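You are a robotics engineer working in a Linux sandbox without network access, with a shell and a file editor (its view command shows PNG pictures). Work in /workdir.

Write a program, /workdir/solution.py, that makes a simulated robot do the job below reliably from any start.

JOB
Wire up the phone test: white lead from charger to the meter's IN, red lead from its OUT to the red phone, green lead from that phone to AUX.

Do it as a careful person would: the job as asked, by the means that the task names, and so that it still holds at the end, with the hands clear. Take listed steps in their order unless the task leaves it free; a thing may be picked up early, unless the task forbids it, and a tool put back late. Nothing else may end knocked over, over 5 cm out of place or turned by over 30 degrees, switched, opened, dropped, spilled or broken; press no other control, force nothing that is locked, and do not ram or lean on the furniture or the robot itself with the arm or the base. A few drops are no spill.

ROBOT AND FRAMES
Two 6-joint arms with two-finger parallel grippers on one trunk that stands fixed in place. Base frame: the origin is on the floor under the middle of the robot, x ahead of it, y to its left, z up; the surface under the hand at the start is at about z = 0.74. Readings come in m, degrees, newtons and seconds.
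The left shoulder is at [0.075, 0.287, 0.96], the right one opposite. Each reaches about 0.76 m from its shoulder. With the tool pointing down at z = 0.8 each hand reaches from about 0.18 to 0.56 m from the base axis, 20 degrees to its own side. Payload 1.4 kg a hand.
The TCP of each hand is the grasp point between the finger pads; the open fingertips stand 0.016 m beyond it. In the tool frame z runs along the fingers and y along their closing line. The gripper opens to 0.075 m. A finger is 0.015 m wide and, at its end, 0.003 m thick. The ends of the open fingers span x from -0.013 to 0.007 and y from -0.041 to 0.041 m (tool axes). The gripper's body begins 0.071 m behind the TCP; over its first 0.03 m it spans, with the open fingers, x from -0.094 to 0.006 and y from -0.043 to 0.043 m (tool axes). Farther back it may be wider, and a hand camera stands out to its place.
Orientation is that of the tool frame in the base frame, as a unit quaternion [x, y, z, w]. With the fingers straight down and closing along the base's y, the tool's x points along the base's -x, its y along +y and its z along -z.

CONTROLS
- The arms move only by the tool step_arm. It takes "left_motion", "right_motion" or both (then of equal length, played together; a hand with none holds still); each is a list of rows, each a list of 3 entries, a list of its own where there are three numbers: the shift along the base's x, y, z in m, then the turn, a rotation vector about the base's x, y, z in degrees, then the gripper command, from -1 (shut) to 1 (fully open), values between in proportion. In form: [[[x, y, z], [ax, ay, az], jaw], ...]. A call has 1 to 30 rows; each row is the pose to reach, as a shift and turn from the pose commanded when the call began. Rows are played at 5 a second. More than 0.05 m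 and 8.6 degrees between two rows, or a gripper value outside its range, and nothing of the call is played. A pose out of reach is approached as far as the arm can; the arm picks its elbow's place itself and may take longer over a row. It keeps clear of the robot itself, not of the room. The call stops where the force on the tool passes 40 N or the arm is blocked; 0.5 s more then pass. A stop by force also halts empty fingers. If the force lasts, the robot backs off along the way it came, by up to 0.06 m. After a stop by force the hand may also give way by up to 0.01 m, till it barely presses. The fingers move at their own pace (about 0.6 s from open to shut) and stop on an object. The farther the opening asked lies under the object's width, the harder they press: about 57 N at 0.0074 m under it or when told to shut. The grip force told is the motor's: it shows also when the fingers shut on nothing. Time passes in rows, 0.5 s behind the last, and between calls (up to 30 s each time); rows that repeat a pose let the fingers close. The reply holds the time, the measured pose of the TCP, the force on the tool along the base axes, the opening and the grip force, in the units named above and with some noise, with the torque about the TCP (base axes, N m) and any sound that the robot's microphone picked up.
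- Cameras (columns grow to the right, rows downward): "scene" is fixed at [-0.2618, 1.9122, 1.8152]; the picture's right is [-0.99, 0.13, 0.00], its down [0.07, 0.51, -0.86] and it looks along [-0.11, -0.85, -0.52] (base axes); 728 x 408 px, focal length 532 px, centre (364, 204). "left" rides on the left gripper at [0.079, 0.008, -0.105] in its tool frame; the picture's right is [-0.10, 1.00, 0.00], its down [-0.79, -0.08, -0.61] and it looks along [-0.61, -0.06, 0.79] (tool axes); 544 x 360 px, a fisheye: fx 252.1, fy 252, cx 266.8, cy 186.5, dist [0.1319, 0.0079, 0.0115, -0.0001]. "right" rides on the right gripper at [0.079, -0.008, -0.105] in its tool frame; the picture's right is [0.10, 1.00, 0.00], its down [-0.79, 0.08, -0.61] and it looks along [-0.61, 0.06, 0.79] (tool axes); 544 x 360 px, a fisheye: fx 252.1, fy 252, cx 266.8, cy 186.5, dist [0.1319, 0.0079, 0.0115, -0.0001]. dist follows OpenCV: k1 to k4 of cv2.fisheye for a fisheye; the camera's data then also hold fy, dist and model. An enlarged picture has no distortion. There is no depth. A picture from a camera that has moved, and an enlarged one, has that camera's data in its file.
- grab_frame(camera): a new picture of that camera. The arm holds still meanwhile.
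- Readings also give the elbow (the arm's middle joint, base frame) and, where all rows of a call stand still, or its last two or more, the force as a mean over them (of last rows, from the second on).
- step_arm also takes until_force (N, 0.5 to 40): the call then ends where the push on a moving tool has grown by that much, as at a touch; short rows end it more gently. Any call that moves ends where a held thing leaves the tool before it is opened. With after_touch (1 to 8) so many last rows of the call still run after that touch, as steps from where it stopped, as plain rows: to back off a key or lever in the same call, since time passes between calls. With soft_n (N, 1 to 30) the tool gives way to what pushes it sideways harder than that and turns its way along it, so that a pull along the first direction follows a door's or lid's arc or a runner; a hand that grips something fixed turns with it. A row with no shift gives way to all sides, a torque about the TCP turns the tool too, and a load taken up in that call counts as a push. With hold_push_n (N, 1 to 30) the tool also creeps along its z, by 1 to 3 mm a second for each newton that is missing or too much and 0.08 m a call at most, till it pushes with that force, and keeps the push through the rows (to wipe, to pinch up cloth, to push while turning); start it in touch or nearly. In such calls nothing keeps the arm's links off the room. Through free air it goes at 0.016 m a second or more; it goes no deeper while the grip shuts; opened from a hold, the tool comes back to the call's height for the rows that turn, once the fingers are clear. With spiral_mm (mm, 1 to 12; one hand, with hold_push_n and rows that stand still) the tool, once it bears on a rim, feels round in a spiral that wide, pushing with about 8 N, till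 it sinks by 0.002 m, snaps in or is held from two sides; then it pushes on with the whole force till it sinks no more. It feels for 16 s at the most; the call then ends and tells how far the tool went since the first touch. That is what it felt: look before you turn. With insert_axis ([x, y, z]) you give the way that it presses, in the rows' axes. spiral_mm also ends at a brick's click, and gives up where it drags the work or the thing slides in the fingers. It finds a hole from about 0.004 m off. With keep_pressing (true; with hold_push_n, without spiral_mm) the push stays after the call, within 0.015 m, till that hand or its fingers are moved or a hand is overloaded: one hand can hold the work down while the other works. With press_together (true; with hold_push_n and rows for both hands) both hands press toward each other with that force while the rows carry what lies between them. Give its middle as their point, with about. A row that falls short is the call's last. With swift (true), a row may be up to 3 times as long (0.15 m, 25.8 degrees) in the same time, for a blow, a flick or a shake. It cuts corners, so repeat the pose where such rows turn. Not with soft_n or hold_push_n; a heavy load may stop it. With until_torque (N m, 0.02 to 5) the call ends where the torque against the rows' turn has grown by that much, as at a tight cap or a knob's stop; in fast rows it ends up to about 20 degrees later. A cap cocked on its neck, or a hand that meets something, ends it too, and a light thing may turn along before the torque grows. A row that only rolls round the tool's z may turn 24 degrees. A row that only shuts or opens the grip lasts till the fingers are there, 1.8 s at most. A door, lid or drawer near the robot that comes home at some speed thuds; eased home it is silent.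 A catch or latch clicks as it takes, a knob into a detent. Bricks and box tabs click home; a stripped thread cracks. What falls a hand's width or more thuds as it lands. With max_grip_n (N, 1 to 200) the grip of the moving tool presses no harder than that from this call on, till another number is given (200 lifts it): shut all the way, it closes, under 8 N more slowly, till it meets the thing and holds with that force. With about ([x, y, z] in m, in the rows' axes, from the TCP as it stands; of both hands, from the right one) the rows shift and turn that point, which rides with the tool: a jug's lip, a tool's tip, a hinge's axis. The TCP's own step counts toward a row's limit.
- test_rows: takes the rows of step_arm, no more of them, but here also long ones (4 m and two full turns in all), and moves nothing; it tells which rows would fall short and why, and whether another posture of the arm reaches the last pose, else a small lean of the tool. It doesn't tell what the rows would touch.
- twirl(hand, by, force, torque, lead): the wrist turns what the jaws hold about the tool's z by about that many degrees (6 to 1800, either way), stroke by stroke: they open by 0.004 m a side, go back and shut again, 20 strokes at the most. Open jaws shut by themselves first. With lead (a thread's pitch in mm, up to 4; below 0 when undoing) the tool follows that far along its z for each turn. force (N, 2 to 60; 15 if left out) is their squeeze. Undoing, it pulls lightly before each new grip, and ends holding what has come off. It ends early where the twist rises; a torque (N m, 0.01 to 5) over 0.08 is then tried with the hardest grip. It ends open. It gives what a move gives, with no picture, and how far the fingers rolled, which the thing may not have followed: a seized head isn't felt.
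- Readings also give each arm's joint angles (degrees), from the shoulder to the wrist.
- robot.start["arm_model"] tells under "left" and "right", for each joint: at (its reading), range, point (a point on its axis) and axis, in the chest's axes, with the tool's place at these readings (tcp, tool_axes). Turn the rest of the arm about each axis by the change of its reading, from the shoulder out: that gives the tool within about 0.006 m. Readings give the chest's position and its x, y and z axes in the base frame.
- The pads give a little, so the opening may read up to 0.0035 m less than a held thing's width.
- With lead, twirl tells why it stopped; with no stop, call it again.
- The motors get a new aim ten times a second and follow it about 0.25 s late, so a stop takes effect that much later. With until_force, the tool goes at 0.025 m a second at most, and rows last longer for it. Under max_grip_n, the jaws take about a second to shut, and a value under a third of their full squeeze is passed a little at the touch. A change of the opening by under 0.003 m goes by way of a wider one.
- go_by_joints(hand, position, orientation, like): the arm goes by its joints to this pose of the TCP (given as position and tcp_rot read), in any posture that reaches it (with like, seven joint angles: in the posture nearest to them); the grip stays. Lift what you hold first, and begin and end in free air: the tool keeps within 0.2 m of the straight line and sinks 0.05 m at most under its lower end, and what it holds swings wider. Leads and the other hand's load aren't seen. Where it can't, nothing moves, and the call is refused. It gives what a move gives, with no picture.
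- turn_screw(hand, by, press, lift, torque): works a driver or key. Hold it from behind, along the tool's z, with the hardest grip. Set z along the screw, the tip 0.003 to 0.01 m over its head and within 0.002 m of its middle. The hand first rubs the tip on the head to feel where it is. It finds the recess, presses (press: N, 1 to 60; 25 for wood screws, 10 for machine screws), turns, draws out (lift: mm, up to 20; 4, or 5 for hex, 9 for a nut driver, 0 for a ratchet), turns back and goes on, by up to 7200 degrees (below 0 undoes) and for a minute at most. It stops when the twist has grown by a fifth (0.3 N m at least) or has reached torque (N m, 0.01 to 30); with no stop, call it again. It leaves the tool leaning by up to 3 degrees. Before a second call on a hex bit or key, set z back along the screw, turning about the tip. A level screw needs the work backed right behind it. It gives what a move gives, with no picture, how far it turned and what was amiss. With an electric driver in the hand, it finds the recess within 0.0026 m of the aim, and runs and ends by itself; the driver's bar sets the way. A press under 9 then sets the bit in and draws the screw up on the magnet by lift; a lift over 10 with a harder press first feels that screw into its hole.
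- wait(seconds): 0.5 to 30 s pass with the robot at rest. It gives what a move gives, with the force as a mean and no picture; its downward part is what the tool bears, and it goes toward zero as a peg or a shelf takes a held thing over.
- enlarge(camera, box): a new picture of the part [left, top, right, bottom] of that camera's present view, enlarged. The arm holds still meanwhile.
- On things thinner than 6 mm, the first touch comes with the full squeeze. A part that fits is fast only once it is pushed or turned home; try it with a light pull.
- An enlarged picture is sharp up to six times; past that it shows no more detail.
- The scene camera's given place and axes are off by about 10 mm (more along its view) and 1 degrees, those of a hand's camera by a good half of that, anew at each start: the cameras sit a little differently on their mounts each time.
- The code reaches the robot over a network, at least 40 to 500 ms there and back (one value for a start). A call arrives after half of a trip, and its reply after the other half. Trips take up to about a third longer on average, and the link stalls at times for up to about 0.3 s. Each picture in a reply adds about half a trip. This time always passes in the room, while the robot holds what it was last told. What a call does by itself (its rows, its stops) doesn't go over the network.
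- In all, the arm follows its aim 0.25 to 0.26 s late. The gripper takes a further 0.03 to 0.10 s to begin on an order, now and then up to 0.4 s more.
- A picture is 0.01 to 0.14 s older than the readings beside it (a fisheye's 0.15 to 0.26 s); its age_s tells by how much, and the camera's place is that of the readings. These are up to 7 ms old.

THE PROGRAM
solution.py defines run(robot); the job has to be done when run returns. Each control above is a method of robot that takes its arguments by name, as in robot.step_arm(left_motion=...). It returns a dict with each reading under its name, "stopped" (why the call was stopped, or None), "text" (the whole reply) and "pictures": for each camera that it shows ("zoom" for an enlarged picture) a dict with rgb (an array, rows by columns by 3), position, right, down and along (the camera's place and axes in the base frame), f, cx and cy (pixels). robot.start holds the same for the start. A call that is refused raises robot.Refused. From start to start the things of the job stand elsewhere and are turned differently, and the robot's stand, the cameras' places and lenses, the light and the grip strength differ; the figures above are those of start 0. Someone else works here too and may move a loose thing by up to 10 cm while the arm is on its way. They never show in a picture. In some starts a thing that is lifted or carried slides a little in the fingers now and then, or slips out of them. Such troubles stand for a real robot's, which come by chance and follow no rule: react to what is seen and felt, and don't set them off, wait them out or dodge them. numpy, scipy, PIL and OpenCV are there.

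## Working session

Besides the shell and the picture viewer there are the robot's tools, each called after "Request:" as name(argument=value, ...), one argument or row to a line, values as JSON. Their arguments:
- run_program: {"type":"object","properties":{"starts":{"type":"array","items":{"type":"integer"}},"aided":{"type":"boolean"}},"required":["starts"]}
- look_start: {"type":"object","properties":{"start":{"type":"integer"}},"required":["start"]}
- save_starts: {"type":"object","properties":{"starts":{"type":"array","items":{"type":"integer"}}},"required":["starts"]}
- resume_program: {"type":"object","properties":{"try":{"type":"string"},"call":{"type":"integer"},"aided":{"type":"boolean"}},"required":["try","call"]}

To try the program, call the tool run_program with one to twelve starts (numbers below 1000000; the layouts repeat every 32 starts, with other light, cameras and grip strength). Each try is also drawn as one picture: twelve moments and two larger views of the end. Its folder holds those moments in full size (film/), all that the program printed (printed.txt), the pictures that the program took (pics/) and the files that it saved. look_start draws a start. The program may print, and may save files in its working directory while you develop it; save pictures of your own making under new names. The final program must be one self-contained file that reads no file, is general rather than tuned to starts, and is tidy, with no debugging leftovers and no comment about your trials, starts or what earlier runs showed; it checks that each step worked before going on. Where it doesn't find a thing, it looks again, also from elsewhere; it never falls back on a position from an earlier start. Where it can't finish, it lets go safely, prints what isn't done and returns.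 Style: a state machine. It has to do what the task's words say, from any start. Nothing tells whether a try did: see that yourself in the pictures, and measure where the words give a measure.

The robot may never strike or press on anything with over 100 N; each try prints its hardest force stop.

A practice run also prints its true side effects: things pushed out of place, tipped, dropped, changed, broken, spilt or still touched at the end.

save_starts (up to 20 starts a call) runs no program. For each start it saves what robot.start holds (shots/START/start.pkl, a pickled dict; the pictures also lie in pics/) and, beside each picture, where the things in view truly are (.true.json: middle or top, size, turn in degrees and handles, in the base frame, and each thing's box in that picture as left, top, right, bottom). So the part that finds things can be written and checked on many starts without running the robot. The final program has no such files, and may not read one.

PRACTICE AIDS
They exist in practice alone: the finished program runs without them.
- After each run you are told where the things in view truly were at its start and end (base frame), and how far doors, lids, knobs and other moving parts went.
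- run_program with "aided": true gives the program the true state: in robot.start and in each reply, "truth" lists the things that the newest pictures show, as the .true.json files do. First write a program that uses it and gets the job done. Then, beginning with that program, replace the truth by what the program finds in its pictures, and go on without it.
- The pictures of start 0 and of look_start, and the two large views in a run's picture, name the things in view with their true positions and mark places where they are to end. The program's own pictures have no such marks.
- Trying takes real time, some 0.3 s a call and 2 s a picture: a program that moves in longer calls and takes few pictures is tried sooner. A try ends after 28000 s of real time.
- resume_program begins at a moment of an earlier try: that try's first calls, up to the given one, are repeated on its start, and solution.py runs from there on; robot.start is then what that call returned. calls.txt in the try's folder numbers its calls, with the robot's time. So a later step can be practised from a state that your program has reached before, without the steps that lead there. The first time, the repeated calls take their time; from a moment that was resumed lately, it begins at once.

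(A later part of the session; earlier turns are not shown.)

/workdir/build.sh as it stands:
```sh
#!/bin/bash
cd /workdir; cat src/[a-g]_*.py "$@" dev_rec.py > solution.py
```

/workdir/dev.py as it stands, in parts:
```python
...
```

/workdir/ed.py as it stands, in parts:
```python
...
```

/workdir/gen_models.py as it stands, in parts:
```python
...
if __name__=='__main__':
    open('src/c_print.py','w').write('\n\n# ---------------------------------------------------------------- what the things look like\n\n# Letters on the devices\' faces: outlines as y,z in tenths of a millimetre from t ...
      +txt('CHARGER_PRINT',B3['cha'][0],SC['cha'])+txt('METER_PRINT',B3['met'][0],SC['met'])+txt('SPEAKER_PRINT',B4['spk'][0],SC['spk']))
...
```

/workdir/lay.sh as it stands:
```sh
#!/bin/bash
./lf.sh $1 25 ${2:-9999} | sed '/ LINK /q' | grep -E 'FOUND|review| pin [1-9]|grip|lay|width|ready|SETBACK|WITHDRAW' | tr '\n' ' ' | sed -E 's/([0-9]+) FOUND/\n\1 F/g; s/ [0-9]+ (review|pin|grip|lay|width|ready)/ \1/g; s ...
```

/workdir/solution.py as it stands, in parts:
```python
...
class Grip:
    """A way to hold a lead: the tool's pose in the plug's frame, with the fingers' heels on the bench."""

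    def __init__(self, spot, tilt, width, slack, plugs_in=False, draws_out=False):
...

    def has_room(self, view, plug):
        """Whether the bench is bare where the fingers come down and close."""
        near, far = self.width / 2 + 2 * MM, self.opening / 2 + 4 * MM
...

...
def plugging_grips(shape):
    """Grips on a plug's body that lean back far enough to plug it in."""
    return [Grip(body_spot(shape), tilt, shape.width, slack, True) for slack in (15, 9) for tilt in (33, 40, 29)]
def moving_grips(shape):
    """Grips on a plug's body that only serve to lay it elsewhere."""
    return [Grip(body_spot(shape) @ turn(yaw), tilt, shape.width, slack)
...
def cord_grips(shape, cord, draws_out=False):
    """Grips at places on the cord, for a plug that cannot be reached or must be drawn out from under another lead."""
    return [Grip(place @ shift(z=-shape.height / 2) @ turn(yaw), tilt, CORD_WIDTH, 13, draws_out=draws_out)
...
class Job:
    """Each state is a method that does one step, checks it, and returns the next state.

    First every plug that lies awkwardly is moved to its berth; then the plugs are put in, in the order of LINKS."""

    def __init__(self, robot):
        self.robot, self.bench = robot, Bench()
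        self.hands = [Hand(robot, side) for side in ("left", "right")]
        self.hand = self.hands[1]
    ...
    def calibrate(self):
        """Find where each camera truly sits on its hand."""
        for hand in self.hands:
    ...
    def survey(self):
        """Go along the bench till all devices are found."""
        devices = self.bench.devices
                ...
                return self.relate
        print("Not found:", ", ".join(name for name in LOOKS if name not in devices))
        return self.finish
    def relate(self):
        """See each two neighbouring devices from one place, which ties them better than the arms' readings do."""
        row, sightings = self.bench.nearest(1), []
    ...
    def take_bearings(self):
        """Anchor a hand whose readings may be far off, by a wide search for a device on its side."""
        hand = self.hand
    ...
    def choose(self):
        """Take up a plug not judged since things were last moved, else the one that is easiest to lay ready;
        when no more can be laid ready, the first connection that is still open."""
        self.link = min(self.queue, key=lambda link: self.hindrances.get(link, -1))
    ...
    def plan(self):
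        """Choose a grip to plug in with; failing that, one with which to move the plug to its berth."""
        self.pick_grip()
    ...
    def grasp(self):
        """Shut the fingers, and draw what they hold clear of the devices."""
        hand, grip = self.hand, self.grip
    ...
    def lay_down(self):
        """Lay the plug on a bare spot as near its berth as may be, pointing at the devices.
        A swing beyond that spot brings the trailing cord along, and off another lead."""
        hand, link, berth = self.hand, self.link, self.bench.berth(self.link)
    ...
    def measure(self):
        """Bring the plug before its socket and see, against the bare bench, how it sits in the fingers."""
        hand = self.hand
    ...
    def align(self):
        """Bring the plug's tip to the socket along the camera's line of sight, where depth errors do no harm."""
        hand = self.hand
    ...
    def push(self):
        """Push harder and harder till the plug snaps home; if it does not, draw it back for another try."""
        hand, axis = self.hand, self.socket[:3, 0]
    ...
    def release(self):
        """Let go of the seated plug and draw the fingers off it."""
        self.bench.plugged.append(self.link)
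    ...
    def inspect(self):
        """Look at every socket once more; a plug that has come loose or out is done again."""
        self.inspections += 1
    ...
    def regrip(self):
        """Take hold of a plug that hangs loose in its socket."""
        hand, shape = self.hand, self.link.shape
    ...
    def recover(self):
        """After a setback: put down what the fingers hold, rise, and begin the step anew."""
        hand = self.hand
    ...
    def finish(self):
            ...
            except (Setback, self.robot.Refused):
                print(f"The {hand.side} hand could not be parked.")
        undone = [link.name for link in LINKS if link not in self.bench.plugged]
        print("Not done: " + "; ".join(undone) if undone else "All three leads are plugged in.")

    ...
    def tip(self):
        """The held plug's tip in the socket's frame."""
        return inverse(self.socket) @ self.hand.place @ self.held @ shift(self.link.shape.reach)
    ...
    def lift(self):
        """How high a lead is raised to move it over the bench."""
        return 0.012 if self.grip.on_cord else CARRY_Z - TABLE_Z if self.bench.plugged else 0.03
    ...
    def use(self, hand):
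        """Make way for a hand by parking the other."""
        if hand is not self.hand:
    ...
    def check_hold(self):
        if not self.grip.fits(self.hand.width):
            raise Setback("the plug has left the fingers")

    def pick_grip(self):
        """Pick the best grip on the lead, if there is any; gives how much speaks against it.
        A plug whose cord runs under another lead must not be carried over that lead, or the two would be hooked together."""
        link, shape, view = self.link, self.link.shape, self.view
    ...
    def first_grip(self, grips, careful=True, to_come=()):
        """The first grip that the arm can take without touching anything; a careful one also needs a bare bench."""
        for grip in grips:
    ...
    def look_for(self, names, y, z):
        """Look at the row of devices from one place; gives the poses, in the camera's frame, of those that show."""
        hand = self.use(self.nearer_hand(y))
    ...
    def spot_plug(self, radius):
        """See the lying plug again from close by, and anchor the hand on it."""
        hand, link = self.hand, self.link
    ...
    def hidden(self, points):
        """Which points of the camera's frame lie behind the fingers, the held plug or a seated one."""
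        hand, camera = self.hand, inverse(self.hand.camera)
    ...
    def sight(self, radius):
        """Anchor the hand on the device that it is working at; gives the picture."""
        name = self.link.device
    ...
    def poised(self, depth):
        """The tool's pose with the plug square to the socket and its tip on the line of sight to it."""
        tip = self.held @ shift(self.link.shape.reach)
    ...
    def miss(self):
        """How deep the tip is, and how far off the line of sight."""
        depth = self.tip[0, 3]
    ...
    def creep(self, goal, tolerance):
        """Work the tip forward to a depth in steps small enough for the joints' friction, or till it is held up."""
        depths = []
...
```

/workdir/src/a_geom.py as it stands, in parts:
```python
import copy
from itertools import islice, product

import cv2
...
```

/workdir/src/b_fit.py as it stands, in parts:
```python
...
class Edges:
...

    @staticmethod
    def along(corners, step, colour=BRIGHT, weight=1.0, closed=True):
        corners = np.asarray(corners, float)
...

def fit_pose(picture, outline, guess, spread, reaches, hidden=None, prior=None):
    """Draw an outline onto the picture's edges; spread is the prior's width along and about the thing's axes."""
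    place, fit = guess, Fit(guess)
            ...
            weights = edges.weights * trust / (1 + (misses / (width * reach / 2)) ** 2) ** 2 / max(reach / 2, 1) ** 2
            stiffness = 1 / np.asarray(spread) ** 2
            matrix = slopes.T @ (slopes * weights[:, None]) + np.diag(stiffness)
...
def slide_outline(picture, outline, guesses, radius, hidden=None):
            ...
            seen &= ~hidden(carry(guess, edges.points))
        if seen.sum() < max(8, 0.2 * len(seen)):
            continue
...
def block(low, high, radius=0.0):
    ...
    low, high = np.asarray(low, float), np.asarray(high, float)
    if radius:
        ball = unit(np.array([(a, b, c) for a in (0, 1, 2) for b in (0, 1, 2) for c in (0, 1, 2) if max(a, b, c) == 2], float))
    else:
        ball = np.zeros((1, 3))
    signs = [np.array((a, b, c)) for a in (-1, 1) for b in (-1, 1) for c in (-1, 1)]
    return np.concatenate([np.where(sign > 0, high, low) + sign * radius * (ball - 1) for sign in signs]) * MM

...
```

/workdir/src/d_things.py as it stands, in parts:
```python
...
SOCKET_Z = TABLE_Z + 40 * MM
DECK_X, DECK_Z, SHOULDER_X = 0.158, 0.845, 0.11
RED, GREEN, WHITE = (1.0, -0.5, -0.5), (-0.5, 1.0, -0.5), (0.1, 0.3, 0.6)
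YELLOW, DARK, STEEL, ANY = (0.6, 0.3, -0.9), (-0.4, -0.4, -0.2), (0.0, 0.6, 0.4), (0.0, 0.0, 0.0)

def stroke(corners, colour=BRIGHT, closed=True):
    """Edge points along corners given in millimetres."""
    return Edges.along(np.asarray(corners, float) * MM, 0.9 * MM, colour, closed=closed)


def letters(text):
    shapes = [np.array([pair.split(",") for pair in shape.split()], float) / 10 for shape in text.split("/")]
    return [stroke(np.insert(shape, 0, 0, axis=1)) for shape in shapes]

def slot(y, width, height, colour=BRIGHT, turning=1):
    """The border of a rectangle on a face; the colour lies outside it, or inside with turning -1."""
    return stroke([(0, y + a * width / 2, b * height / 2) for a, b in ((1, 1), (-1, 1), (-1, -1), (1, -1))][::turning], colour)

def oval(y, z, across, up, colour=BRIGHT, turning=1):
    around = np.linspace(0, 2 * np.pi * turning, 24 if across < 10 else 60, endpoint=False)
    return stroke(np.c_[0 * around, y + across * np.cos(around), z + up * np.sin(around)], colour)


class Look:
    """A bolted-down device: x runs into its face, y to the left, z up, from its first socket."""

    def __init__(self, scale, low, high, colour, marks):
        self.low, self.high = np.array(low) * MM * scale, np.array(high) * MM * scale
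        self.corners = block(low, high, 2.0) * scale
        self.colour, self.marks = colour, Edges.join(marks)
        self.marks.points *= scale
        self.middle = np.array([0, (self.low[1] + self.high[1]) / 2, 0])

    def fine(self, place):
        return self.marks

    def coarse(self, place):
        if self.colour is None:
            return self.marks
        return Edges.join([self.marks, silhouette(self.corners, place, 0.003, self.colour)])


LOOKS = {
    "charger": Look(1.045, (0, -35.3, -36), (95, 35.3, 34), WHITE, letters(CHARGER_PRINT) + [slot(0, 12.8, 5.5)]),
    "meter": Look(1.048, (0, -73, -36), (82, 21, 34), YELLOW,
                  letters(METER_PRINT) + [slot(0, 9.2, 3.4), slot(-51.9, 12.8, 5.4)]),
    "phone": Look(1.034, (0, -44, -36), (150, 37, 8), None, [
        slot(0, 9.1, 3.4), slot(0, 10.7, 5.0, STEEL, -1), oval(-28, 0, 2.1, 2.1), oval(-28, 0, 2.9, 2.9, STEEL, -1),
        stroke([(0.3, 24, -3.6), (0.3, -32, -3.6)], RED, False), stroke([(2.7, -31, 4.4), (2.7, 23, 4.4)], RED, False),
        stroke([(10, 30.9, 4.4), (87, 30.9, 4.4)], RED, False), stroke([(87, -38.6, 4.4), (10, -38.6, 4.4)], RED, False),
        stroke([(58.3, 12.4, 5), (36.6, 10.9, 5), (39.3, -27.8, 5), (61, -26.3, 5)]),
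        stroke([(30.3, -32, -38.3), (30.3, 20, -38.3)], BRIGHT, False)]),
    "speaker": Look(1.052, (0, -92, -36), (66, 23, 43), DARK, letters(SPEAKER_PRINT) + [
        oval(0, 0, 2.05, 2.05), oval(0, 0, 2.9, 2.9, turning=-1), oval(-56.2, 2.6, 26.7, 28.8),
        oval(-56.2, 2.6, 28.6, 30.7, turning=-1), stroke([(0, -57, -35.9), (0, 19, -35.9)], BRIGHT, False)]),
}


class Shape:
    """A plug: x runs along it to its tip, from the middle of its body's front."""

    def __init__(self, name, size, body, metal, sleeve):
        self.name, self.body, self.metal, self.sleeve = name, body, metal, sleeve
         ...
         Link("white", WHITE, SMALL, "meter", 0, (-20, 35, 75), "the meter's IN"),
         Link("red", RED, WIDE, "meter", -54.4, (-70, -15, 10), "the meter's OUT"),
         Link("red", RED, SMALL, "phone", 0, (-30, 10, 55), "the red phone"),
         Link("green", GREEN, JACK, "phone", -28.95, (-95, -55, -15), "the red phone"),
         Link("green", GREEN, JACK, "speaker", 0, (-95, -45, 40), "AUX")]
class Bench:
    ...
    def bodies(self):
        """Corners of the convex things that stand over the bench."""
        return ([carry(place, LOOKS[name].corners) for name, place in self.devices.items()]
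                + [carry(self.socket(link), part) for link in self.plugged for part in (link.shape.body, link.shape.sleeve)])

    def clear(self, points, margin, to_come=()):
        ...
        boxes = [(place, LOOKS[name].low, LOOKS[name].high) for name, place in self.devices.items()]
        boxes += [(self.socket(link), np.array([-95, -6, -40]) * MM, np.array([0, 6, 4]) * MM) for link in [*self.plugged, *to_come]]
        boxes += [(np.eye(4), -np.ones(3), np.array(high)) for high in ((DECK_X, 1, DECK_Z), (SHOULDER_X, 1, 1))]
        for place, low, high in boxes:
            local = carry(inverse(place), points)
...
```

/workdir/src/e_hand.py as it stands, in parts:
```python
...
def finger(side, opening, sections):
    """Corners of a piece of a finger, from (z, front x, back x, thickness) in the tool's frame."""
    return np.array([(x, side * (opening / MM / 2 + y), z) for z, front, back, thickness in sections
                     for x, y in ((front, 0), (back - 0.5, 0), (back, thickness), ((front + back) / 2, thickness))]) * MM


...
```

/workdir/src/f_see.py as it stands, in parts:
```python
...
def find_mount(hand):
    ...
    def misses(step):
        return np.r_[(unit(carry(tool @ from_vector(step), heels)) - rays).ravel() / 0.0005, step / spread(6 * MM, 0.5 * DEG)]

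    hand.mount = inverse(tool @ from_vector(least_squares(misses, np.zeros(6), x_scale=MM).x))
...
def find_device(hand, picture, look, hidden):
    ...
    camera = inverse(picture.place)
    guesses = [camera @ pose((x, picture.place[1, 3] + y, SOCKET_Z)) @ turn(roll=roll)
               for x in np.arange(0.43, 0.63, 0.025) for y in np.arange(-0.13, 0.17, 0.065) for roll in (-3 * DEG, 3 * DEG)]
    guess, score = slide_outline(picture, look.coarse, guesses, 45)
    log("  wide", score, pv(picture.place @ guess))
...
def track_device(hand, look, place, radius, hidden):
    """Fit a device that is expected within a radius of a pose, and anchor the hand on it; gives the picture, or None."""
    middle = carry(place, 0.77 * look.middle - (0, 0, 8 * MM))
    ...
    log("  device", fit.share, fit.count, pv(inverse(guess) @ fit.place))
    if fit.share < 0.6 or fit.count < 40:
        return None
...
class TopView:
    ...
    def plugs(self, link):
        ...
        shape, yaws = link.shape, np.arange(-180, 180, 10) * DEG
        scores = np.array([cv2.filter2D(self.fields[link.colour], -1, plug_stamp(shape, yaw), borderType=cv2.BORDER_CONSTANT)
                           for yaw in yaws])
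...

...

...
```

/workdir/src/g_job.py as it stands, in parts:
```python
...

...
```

View /workdir/view/a.png

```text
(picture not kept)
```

```bash
cd /workdir; cat /tmp/h1.txt /tmp/h2.txt | grep start; ps aux | grep harvest | grep -v grep | wc -l
```

```text
2
```

```bash
cd /workdir; cat /tmp/h1.txt /tmp/h2.txt | grep start; cat > t_trk.py <<'E'
from ft import *
import sys
np.set_printoptions(precision=1,suppress=True,linewidth=200)
class TH(FakeHand):
    def __init__(s,d):
        FakeHand.__init__(s,d); s.new=None
    def anchor(s,seen,known): s.new=known@inverse(seen)@inverse(s.mount)
class TJ:
    hidden=Job.hidden
    def __init__(s,d):
        s.hand=TH(d); s.held=d['held']; s.link=LINKS[d['link']]; s.bench=Bench(); s.bench.devices=d['devices']; s.bench.plugged=[LINKS[i] for i in d['plugged']]
_last=[None]
def log(*a):
    if a[0].strip()=='device': _last[0]=a[1:]
import dev,tools,ft; dev.log=log; tools.log=log
def trk(d,draw=False):
    j=TJ(d); ft._on[0]=draw and f"{d['run']} {d['n']}"
    track_device(j.hand,LOOKS[d['name']],d['devices'][d['name']],d['radius'],j.hidden)
    return _last[0],j.hand.new
if __name__=='__main__':
    ds=[d for d in cases('track') if d['name']=='phone' and d['held'] is None and not d['plugged'] and d['ok']]
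    print(len(ds))
    ims=[]
    for d in ds[::max(1,len(ds)//4)][:4]:
        h=FakeHand(d); P=inverse(d['after']@d['mount'])@d['devices']['phone']; im=cv2.resize(np.clip(h.pic.rgb*1.6,0,255).astype(np.uint8)[:,:,::-1],None,fx=2,fy=2,interpolation=cv2.INTER_CUBIC)
        for p in [(30.3,24,-38.3),(30.3,24,-15),(30.3,-32,-38.3),(30.3,-32,-15),(3,32,-3),(3,32,3),(3,-40,-3),(3,-40,3)]:
            u=h.pic.pixels(carry(P,np.array(p)*MM*1.034))*2+.5; cv2.circle(im,tuple(int(v) for v in u),2,(255,255,0),-1)
        ims.append(cv2.rotate(im,cv2.ROTATE_180)[:750])
    mont(ims,'view/a.png',2,0.62,['']*4)
E
python t_trk.py
```

```text
025_start39 170
025_start38 152
024_start63 155
024_start56 158
023_start21 121
025_start43 198
025_start34 152
024_start58 116
024_start60 123
024_start48 133
35
```

View /workdir/view/a.png

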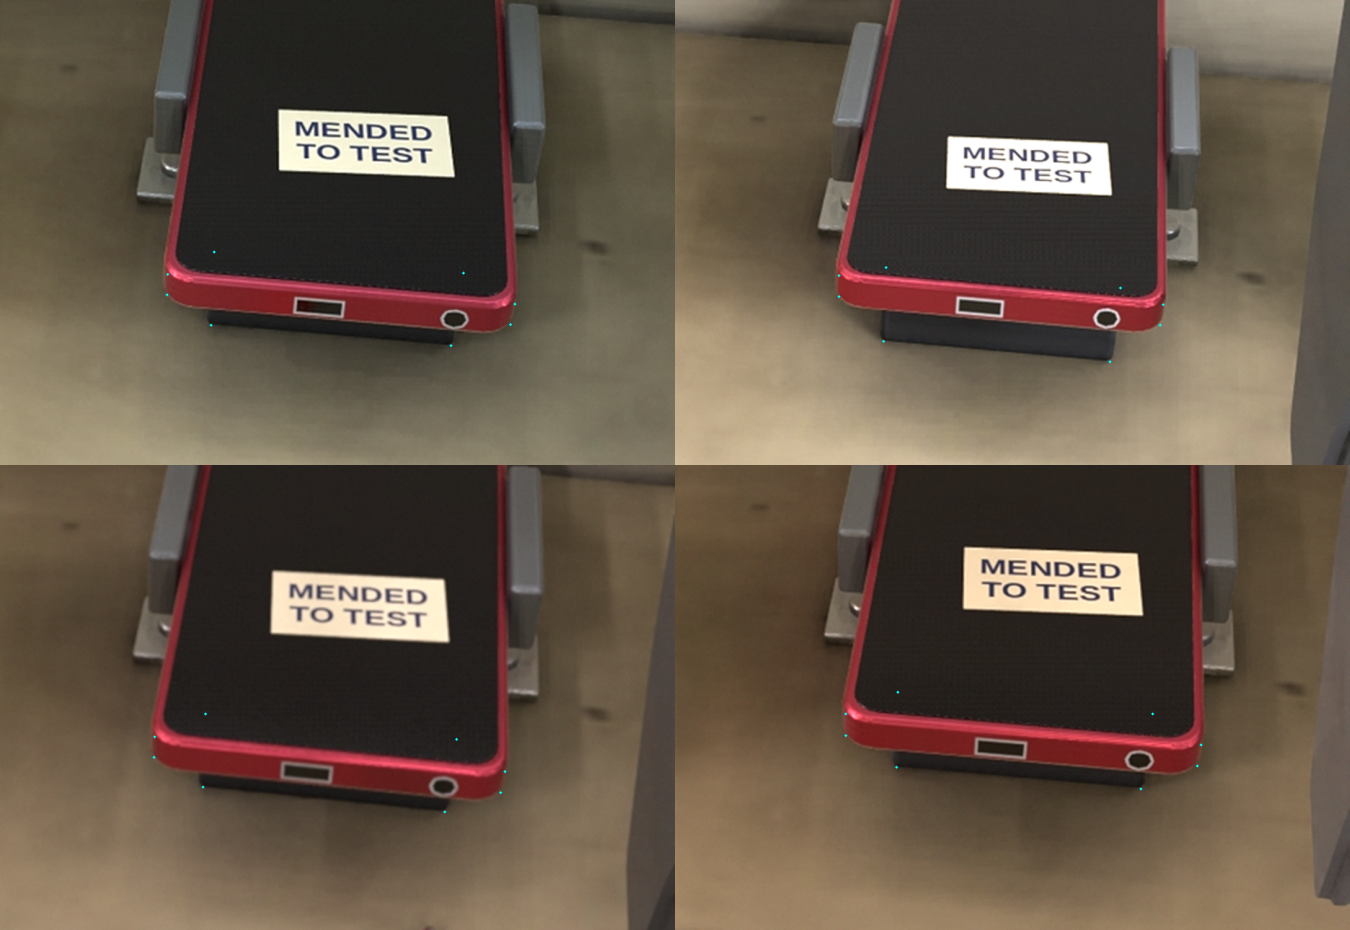

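```bash
cd /workdir && python - <<'E'
from ed import *
sub('src/b_fit.py',("max(8, 0.2 * len(seen))","max(8, 0.06 * len(seen))"))
sub('src/d_things.py',("        stroke([(58.3, 12.4, 5)","        stroke([(3.3, 31.9, 3), (3.3, 31.9, -2.5)], RED, False), stroke([(3.3, -39.7, -2.5), (3.3, -39.7, 3)], RED, False),\n        stroke([(58.3, 12.4, 5)"))
E
cat > t_end.py <<'E'
from t_trk import *
res={0:[],1:[]}
for d in [d for d in cases('track') if d['name']=='phone' and d['ok'] and d['link']==3 and d['held'] is not None]:
    j=TJ(d); h=j.hand; P=inverse(d['after']@d['mount'])@d['devices']['phone']
    for k,c in enumerate(([(3.3, 31.9, 3), (3.3, 31.9, -2.5)],[(3.3, -39.7, -2.5), (3.3, -39.7, 3)])):
        e=stroke(np.array(c)*1.034,RED,False)
        if j.hidden(carry(P,e.points)).any(): continue
        px,n=e.drawn(h.pic,P); o,hh=find_edges(blur(h.pic.rgb,0.7),px,n,e.colours,5)
        sc=h.pic.focal[0]/np.linalg.norm(carry(P,e.points[0]))*MM
        res[k].append((np.median(o)/sc,np.median(hh)))
for k in res: a=np.array(res[k]); print(k,len(a),np.round(np.median(a,0)*100),np.round(a.std(0)*100))
E
python t_end.py
```

```text
0 43 [-22. 787.] [  8. 152.]
1 51 [-23. 530.] [13. 52.]
```

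```bash
cd /workdir && cp -r src src_old3 && python - <<'E'
import re,textwrap
from ed import *
s=open('src/c_print.py').read()
for name,k in (('CHARGER',1.045),('METER',1.048),('SPEAKER',1.052)):
    m=re.search(name+r'_PRINT = """(.*?)"""',s,re.S)
    t=re.sub(r'-?\d+',lambda x:str(int(round(int(x.group())*k))),' '.join(m.group(1).split()))
    s=s.replace(m.group(1),'\n'+textwrap.fill(t,120,break_on_hyphens=False))
open('src/c_print.py','w').write(s)
cut('src/d_things.py','class Look:','class Shape:','''class Look:
    """A bolted-down device, in millimetres: x runs into its face, y to the left, z up, from its first socket."""

    def __init__(self, low, high, colour, marks):
        self.low, self.high = np.array(low) * MM, np.array(high) * MM
        self.corners = block(low, high, 2.1)
        self.colour, self.marks = colour, Edges.join(marks)
        self.middle = np.array([0, (self.low[1] + self.high[1]) / 2, 0])

    def fine(self, place):
        return self.marks

    def coarse(self, place):
        if self.colour is None:
            return self.marks
        return Edges.join([self.marks, silhouette(self.corners, place, 0.003, self.colour)])


OUT_Y, JACK_Y = -54.4, -28.95
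LOOKS = {
    "charger": Look((0, -36.9, -37.6), (99, 36.9, 35.5), WHITE, letters(CHARGER_PRINT) + [slot(0, 13.4, 5.75)]),
    "meter": Look((0, -76.5, -37.7), (86, 22, 35.6), YELLOW,
                  letters(METER_PRINT) + [slot(0, 9.65, 3.55), slot(OUT_Y, 13.4, 5.65)]),
    "phone": Look((0, -45.5, -37.2), (155, 38.3, 8.3), None, [
        slot(0, 9.4, 3.5), slot(0, 11.05, 5.15, STEEL, -1),
        oval(JACK_Y, 0, 2.15, 2.15), oval(JACK_Y, 0, 3, 3, STEEL, -1),
        line((0.3, 24.8, -3.72), (0.3, -33, -3.72), RED), line((2.8, -32, 4.55), (2.8, 23.8, 4.55), RED),
        line((10, 31.95, 4.55), (90, 31.95, 4.55), RED), line((90, -39.9, 4.55), (10, -39.9, 4.55), RED),
        line((3.4, 33.2, 3.1), (3.4, 33.2, -2.6), RED), line((3.4, -41.3, -2.6), (3.4, -41.3, 3.1), RED),
        line((31.3, -33, -39.6), (31.3, 20.7, -39.6), BRIGHT),
        loop([(60.3, 12.8, 5.2), (37.85, 11.3, 5.2), (40.65, -28.75, 5.2), (63.1, -27.2, 5.2)])]),
    "speaker": Look((0, -96.8, -37.9), (69.5, 24.2, 45.2), DARK, letters(SPEAKER_PRINT) + [
        oval(0, 0, 2.15, 2.15), oval(0, 0, 3.05, 3.05, turning=-1),
        oval(-59.1, 2.75, 28.1, 30.3), oval(-59.1, 2.75, 30.1, 32.3, turning=-1),
        line((0, -60, -37.8), (0, 20, -37.8), BRIGHT)]),
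}


''')
sub('src/d_things.py',('''def stroke(corners, colour=BRIGHT, closed=True):
    """Edge points along corners given in millimetres."""
    return Edges.along(np.asarray(corners, float) * MM, 0.9 * MM, colour, closed=closed)
''','''def line(start, end, colour):
    """Edge points between two points given in millimetres."""
    start, run = np.array(start) * MM, np.subtract(end, start) * MM
    count = max(1, round(np.linalg.norm(run) / (0.94 * MM)))
    return Edges(start + np.outer(np.arange(0.5, count) / count, run), [unit(run)] * count, colour)


def loop(corners, colour=BRIGHT):
    return Edges.join([line(start, end, colour) for start, end in zip(corners, np.roll(corners, -1, axis=0))])
'''),('return [stroke(np.insert','return [loop(np.insert'),('return stroke([(0, y + a','return loop([(0, y + a'),('return stroke(np.c_','return loop(np.c_'),
('"meter", -54.4,','"meter", OUT_Y,'),('"phone", -28.95,','"phone", JACK_Y,'))
cut('src/b_fit.py','    @staticmethod\n    def along','    @staticmethod\n    def join','')
sub('src/f_see.py',("if fit.share < 0.6 or fit.count < 40:","if fit.share < 0.5 or fit.count < 40:"))
sub('src/g_job.py',('''            return self.withdraw
        return self.grasp
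''','''            return self.withdraw
        if hand.force[2] > 10:
            hand.nudge(to_vector(shift(z=MM)))
        return self.grasp
'''))
E
cat ed.py; grep -n "stroke\|Edges.along" src/*.py; ./build.sh; cat > t_all.py <<'E'
from t_trk import *
import collections
st=collections.defaultdict(list)
ds=cases('track')
ds=[d for i,d in enumerate(ds) if (d['link']==4 and d['held'] is not None) or i%7==0]
for d in ds:
    (sh,n,_),new=trk(d)
    key=(d['name'],d['link'] if d['held'] is not None else -1)
    if new is None or not d['ok']: print('fail' if new is None else 'now ok',d['run'],d['n'],key,round(sh,2),n,d['ok']); continue
    P=d['devices'][d['name']]; seen_old=inverse(d['after']@d['mount'])@P; seen_new=inverse(new@d['mount'])@P
    off=LINKS[d['link']].offset if LINKS[d['link']].device==d['name'] else 0
    st[key].append(np.r_[sh,n,np.abs((inverse(seen_old@shift(y=off))@seen_new@shift(y=off))[:3,3])*1e3])
for k in sorted(st): a=np.array(st[k]); print(k,len(a),'min',np.round(a[:,:2].min(0),2).tolist(),'diff med',np.round(np.median(a[:,2:],0),2).tolist(),'max',a[:,2:].max(0))
E
time python t_all.py
```

```text
def sub(p,*pairs):
    s=open(p).read()
    for a,b in pairs:
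        assert s.count(a)==1,(p,a,s.count(a))
        s=s.replace(a,b)
    open(p,'w').write(s)
def cut(p,a,b,new):
    s=open(p).read(); i=s.index(a); j=s.index(b,i); open(p,'w').write(s[:i]+new+s[j:])
now ok 025_start39 597 ('phone', 4) 0.97 104 False
now ok 025_start39 598 ('phone', 4) 0.97 103 False
now ok 025_start39 658 ('phone', 4) 0.95 102 False
now ok 025_start39 659 ('phone', 4) 0.97 105 False
('charger', -1) 5 min [0.98, 387.0] diff med [0.03, 0.0, 0.03] max [0.1 0.  0.1]
('charger', 0) 9 min [0.94, 170.0] diff med [0.05, 0.0, 0.02] max [0.1 0.  0. ]
('meter', -1) 11 min [0.99, 487.0] diff med [0.01, 0.01, 0.01] max [0.1 0.  0. ]
('meter', 1) 9 min [0.99, 545.0] diff med [0.01, 0.01, 0.01] max [0.1 0.  0. ]
('meter', 2) 9 min [0.97, 560.0] diff med [0.01, 0.01, 0.0] max [0. 0. 0.]
('phone', -1) 14 min [0.89, 349.0] diff med [0.02, 0.01, 0.03] max [0.1 0.  0.1]
('phone', 3) 8 min [0.99, 252.0] diff med [0.06, 0.01, 0.02] max [0.1 0.  0.1]
('phone', 4) 62 min [0.6, 121.0] diff med [0.13, 0.02, 0.05] max [2.2 1.2 0.9]
('speaker', -1) 19 min [0.82, 406.0] diff med [0.04, 0.02, 0.05] max [0.2 0.  0.2]
('speaker', 5) 8 min [0.85, 420.0] diff med [0.06, 0.03, 0.02] max [0.7 0.  1. ]
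real	3m23.988s
user	3m20.220s
sys	0m1.333s
```

```bash
cd /workdir && cat > strip.py <<'E'
"""strip.py: write final.py from src without log()/dbg() lines"""
import glob,re,ast
src=''.join(open(f).read() for f in sorted(glob.glob('src/[a-g]_*.py')))
out=[l for l in src.split('\n') if not re.match(r'\s*(log|dbg)\(',l)]
s='\n'.join(out).replace(' as setback:',':')
ast.parse(s); open('final.py','w').write(s)
print(len(out),'lines; over 120:')
for i,l in enumerate(out):
    if len(l)>120: print(i+1,len(l),l.strip()[:60])
E
python strip.py; python -m pyflakes final.py 2>&1 | head; python -m pycodestyle --version 2>&1 | head -1
```

```text
1554 lines; over 120:
278 127 ball = unit(np.array([(a, b, c) for a in (0, 1, 2) for b in 
378 125 return loop([(0, y + a * width / 2, b * height / 2) for a, b
523 125 + [carry(self.socket(link), part) for link in self.plugged f
528 133 boxes += [(self.socket(link), np.array([-95, -6, -40]) * MM,
558 121 for x, y in ((front, 0), (back - 0.5, 0), (back, thickness),
764 126 return np.r_[(unit(carry(tool @ from_vector(step), heels)) -
774 124 for x in np.arange(0.43, 0.63, 0.025) for y in np.arange(-0.
792 121 """Fit a device that is expected within a radius of a pose, 
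853 125 scores = np.array([cv2.filter2D(self.fields[link.colour], -1
859 122 guesses.append(pose((*self.grid[cell][:2], TABLE_Z + shape.h
869 127 scores = [self.at(carry(places[-1] @ turn(bend), ahead), [li
878 134 return np.array([self.littered(place, (-4.5 * MM, 0), ((MM -
882 141 points = [pivot + out * (start + on * (end - start) - pivot)
901 122 """Fit a plug that is expected within a radius of a pose, fl
906 122 guesses = [pose(guess[:3, 3] * farther) @ guess @ back @ tur
910 124 other = fit_pose(rendering, outline, start, [0.01] * 3 + [1 
954 122 guesses = [pose(guess[:3, 3] * farther) @ guess @ turn(yaw *
980 133 litter = [view.littered(plug @ self.spot, (-9 * MM, 7 * MM),
1055 125 for z, y in [(0.91, y) for y in (-0.19, 0.01, 0.21, -0.35, 0
1069 124 seen = self.look_for((first, second), (self.bench.middle(fir
1128 130 self.view = TopView(hand, hand.look(carry(hand.camera, (0, 0
1141 131 """Leave a plug that lies ready. Move one that does not; if 
1145 134 placed = bare and link.berth[0] < aside < link.berth[2] and 
1193 128 step[2] = -np.clip(0.4 * height, 0.8 * MM, 3 * MM) if aside 
1275 136 firm = abs(slid[4]) < 10 * DEG and carry(self.grip.tool @ fi
1385 144 moves.append(lambda: hand.go(pose((min(hand.place[0, 3], 0.3
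1457 125 A plug whose cord runs under another lead must not be carrie
1461 137 hooks = pin and view.sweeps_over(link, course[min(pin, len(c
1468 149 for hindrance, grips, careful in ((5, beyond, True), (risk, 
1527 122 return self.socket @ pose(camera * depth / camera[0] + AIM_O
python3.13: No module named pyflakes
python3.13: No module named pycodestyle
```

```bash
cd /workdir && python - <<'E'
from ed import *
sub('src/a_geom.py',('import copy\n','''"""Wire up the phone test: charger -> meter IN (white), meter OUT -> red phone (red), red phone -> AUX (green).

The arms' readings are millimetres and degrees off, so all fine work goes by the hand cameras: outlines of the
fingers, devices and plugs are fitted to enlarged pictures, and each fit anchors the hand on what it sees.
The state machine is the class Job at the end. Lengths are in metres and angles in radians unless said otherwise.
"""
import copy
'''))
sub('src/b_fit.py',('''    if radius:
        ball = unit(np.array([(a, b, c) for a in (0, 1, 2) for b in (0, 1, 2) for c in (0, 1, 2) if max(a, b, c) == 2], float))
    else:
        ball = np.zeros((1, 3))
    signs = [np.array((a, b, c)) for a in (-1, 1) for b in (-1, 1) for c in (-1, 1)]
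''','''    ball = unit(np.array([way for way in product(range(3), repeat=3) if max(way) == 2] if radius else [(0, 0, 0)]))
    signs = np.array(list(product((-1, 1), repeat=3)))
'''),
('def fit_pose(picture, outline, guess, spread, reaches, hidden=None, prior=None):\n    """Draw an outline onto the picture\'s edges; spread is the prior\'s width along and about the thing\'s axes."""',
 'def fit_pose(picture, outline, guess, doubt, reaches, hidden=None, prior=None):\n    """Draw an outline onto the picture\'s edges; doubt is the prior\'s width along and about the thing\'s axes."""'),
('np.asarray(spread) ** 2','np.asarray(doubt) ** 2'))
sub('src/d_things.py',('''    return loop([(0, y + a * width / 2, b * height / 2) for a, b in ((1, 1), (-1, 1), (-1, -1), (1, -1))][::turning], colour)
''','''    corners = [(0, y + a * width / 2, b * height / 2) for a, b in ((1, 1), (-1, 1), (-1, -1), (1, -1))]
    return loop(corners[::turning], colour)
'''),
('''        return ([carry(place, LOOKS[name].corners) for name, place in self.devices.items()]
                + [carry(self.socket(link), part) for link in self.plugged for part in (link.shape.body, link.shape.sleeve)])
''','''        parts = [(place, LOOKS[name].corners) for name, place in self.devices.items()]
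        parts += [(self.socket(link), part) for link in self.plugged for part in (link.shape.body, link.shape.sleeve)]
        return [carry(place, corners) for place, corners in parts]
'''),
('''        boxes += [(self.socket(link), np.array([-95, -6, -40]) * MM, np.array([0, 6, 4]) * MM) for link in [*self.plugged, *to_come]]
        boxes += [(np.eye(4), -np.ones(3), np.array(high)) for high in ((DECK_X, 1, DECK_Z), (SHOULDER_X, 1, 1))]
''','''        boxes += [(self.socket(link), *SEATED_PLUG_BOX) for link in [*self.plugged, *to_come]]
        boxes += [(np.eye(4), *box) for box in TRUNK_BOXES]
'''),
('DECK_X, DECK_Z, SHOULDER_X = 0.158, 0.845, 0.11\n','''TRUNK_BOXES = np.array([[(-1, -1, -1), (0.158, 1, 0.845)], [(-1, -1, -1), (0.11, 1, 1)]])
SEATED_PLUG_BOX = np.array([(-95, -6, -40), (0, 6, 4)]) * MM
'''))
sub('src/e_hand.py',('''    return np.array([(x, side * (opening / MM / 2 + y), z) for z, front, back, thickness in sections
                     for x, y in ((front, 0), (back - 0.5, 0), (back, thickness), ((front + back) / 2, thickness))]) * MM
''','''    return np.array([(x, side * (opening / MM / 2 + y), z) for z, front, back, thick in sections
                     for x, y in ((front, 0), (back - 0.5, 0), (back, thick), ((front + back) / 2, thick))]) * MM
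'''))
sub('src/f_see.py',
('''        return np.r_[(unit(carry(tool @ from_vector(step), heels)) - rays).ravel() / 0.0005, step / spread(6 * MM, 0.5 * DEG)]
''','''        bearings = unit(carry(tool @ from_vector(step), heels)) - rays
        return np.r_[bearings.ravel() / 0.0005, step / spread(6 * MM, 0.5 * DEG)]
'''),
('''    guesses = [camera @ pose((x, picture.place[1, 3] + y, SOCKET_Z)) @ turn(roll=roll)
               for x in np.arange(0.43, 0.63, 0.025) for y in np.arange(-0.13, 0.17, 0.065) for roll in (-3 * DEG, 3 * DEG)]
''','''    guesses = [camera @ pose((x, picture.place[1, 3] + y, SOCKET_Z)) @ turn(roll=roll * DEG)
               for x, y, roll in product(np.arange(0.43, 0.63, 0.025), np.arange(-0.13, 0.17, 0.065), (-3, 3))]
'''),
('''"""Fit a device that is expected within a radius of a pose, and anchor the hand on it; gives the picture, or None."""''',
 '''"""Fit a device expected within a radius of a pose, and anchor the hand on it; gives the picture, or None."""'''),
('''        scores = np.array([cv2.filter2D(self.fields[link.colour], -1, plug_stamp(shape, yaw), borderType=cv2.BORDER_CONSTANT)
                           for yaw in yaws])
''','''        stamps = [plug_stamp(shape, yaw) for yaw in yaws]
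        scores = np.array([cv2.filter2D(self.fields[link.colour], -1, stamp, borderType=cv2.BORDER_CONSTANT)
                           for stamp in stamps])
'''),
('''            guesses.append(pose((*self.grid[cell][:2], TABLE_Z + shape.height / 2)) @ turn(yaw) @ shift(shape.length / 2))
''','''            middle = pose((*self.grid[cell][:2], TABLE_Z + shape.height / 2))
            guesses.append(middle @ turn(yaw) @ shift(shape.length / 2))
'''),
('''            scores = [self.at(carry(places[-1] @ turn(bend), ahead), [link.colour]).mean() - 0.2 * abs(bend) for bend in bends]
''','''            scores = [self.at(carry(places[-1] @ turn(bend), ahead), [link.colour]).mean() - 0.2 * abs(bend)
                      for bend in bends]
'''),
('''        return np.array([self.littered(place, (-4.5 * MM, 0), ((MM - width) / 2, width / 2), link.other_colours) for place in places])
''','''        along, across = (-4.5 * MM, 0), ((MM - width) / 2, width / 2)
        return np.array([self.littered(place, along, across, link.other_colours) for place in places])
'''),
('''        points = [pivot + out * (start + on * (end - start) - pivot) for out, on in product(np.linspace(0.25, 1, 40), np.linspace(0, 1, 40))]
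''','''        points = [pivot + out * (point - pivot)
                  for out, point in product(np.linspace(0.25, 1, 40), np.linspace(start, end, 40))]
'''),
('''"""Fit a plug that is expected within a radius of a pose, flat or else nose down; gives its pose in the base frame."""''',
 '''"""Fit a plug expected within a radius of a pose, flat or else nose down; gives its pose in the base frame."""'''),
('''        guesses = [pose(guess[:3, 3] * farther) @ guess @ back @ turn(yaw * DEG) @ inverse(back) @ turn(pitch=pitch * DEG)
                   for farther in (0, -0.05, 0.05) for yaw in (0, -7, 7)]
''','''        leans = [back @ turn(yaw * DEG) @ inverse(back) @ turn(pitch=pitch * DEG) for yaw in (0, -7, 7)]
        guesses = [pose(guess[:3, 3] * farther) @ guess @ lean for farther in (0, -0.05, 0.05) for lean in leans]
        doubt = [0.01] * 3 + [1 * DEG, leeway * DEG, 10 * DEG]
'''),
('start, [0.01] * 3 + [1 * DEG, leeway * DEG, 10 * DEG], reaches','start, doubt, reaches'),
('''        guesses = [pose(guess[:3, 3] * farther) @ guess @ turn(yaw * DEG) for farther in (0, -0.04) for yaw in (0, -6, 6)]
''','''        guesses = [pose(guess[:3, 3] * farther) @ guess @ turn(yaw * DEG)
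                   for farther, yaw in product((0, -0.04), (0, -6, 6))]
'''))
s=open('src/f_see.py').read().replace('widths','doubt'); open('src/f_see.py','w').write(s)
E
cat > src/g_job.py <<'E'


# ---------------------------------------------------------------- ways to take hold

CARRY_Z = TABLE_Z + 0.07


class Grip:
    """A way to hold a lead: the tool's pose in the plug's frame, with the fingers' heels on the bench.
    The tilt is in degrees and the slack of the opening in millimetres."""

    def __init__(self, spot, tilt, width, slack, plugs_in=False, draws_out=False):
        self.spot, self.width, self.opening = spot, width, width + slack * MM
        self.plugs_in, self.draws_out, self.on_cord = plugs_in, draws_out, width == CORD_WIDTH
        self.squeeze = CORD_WIDTH - 1.8 * MM if self.on_cord else 0
        toe = max(0, -11 * MM * np.sin(tilt * DEG))
        self.tool = spot @ shift(-6 * MM, 0, toe) @ stance((0, 0, 0), 0, tilt * DEG) @ pose(-HEEL)

    def has_room(self, view, plug):
        """Whether the bench is bare where the fingers come down and close."""
        near, far = self.width / 2 + 2 * MM, self.opening / 2 + 4 * MM
        return all(view.littered(plug @ self.spot, (-9 * MM, 7 * MM), across, view.fields) < 6
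                   for across in ((near, far), (-far, -near)))

    def fits(self, width):
        """Whether the shut fingers stand as far apart as this hold should leave them."""
        return width < CORD_WIDTH + MM if self.on_cord else -2.5 * MM < width - self.width < 0


def body_spot(shape):
    return shift(10 * MM - shape.length, 0, -shape.height / 2)


def plugging_grips(shape):
    """Grips on a plug's body that lean back far enough to plug it in."""
    return [Grip(body_spot(shape), tilt, shape.width, slack, True) for slack in (15, 9) for tilt in (33, 40, 29)]


def moving_grips(shape):
    """Grips on a plug's body that only serve to lay it elsewhere."""
    return [Grip(body_spot(shape) @ turn(yaw), tilt, shape.width, slack)
            for slack in (15, 9) for yaw in (0, np.pi) for tilt in (27, 15, 2, -10)]


def cord_grips(shape, cord, draws_out=False):
    """Grips at places on the cord, for a plug that cannot be reached or must be drawn out from under another lead."""
    return [Grip(place @ shift(z=-shape.height / 2) @ turn(yaw), tilt, CORD_WIDTH, 13, draws_out=draws_out)
            for tilts in ((15, 2, -10), (25, 35)) for place in cord for yaw in (0, np.pi) for tilt in tilts]


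# ---------------------------------------------------------------- the state machine

MAX_ROUNDS, MAX_LAYING_ROUNDS, MAX_LAYING_MOVES, MAX_INSPECTIONS, MAX_SETBACKS = 10, 4, 3, 4, 25
SURVEY_VIEWS = [(y, 0.91) for y in (-0.19, 0.01, 0.21, -0.35, 0.37)] + [(y, 0.89) for y in np.arange(-0.45, 0.5, 0.09)]
DEVICE_VIEWS = ((0, 0.91), (-0.02, 0.92), (0.02, 0.9))
BENCH_VIEWS = ((0.30, 0, 0.96, 10), (0.36, -0.06, 0.93, 14), (0.29, 0.1, 0.93, 0), (0.29, -0.18, 0.93, 2),
               (0.38, 0.06, 0.92, 14), (0.31, 0.24, 0.95, 8))
PUSH_FORCES = (5, 9, 13, 16, 19, 22, 25, 28, 31)
AIM_OFFSETS = np.array([(0, 0, 0), (0, 0, 0), (0, 0, 0.9), (0, 0, -0.9), (0, 0.9, 0), (0, -0.9, 0)]) * MM


class Job:
    """Each state is a method that does one step, checks it, and returns the next state.

    First every plug that lies awkwardly is laid at its berth, so that no lead ends tangled with another:
        choose -> seek -> review -> approach -> descend -> grasp -> lay_down
    Then the plugs are put in, in the order of LINKS, and at last inspected:
        choose -> seek -> plan -> approach -> descend -> grasp -> measure -> align -> push -> release
    """

    def __init__(self, robot):
        self.robot, self.bench = robot, Bench()
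        self.hands = [Hand(robot, side) for side in ("left", "right")]
        self.hand = self.hands[1]
        self.failures = (Setback, robot.Refused, ValueError, cv2.error)
        self.link = self.plug = self.grip = self.held = self.view = None
        self.last_seen, self.hindrances, self.moves, self.queue = {}, {}, [], LINKS[::-1]
        self.rounds = self.pushes = self.inspections = self.setbacks = 0
        self.laying, self.by_cord, self.tangled = True, False, False

    def run(self):
        state = self.calibrate
        while state is not None:
            log(state.__name__.upper())
            try:
                state = state()
            except self.failures as setback:
                log("SETBACK", type(setback).__name__, setback)
                state = self.recover

    # ------------------------------------------------------------ states: finding things

    def calibrate(self):
        """Find where each camera truly sits on its hand."""
        for hand in self.hands:
            self.use(hand)
            for x, y in ((0.31, 0.17), (0.29, 0.08), (0.33, 0.26)):
                hand.go(stance((x, hand.sign * y, 0.89)), rest=3, opening=FULL_OPENING)
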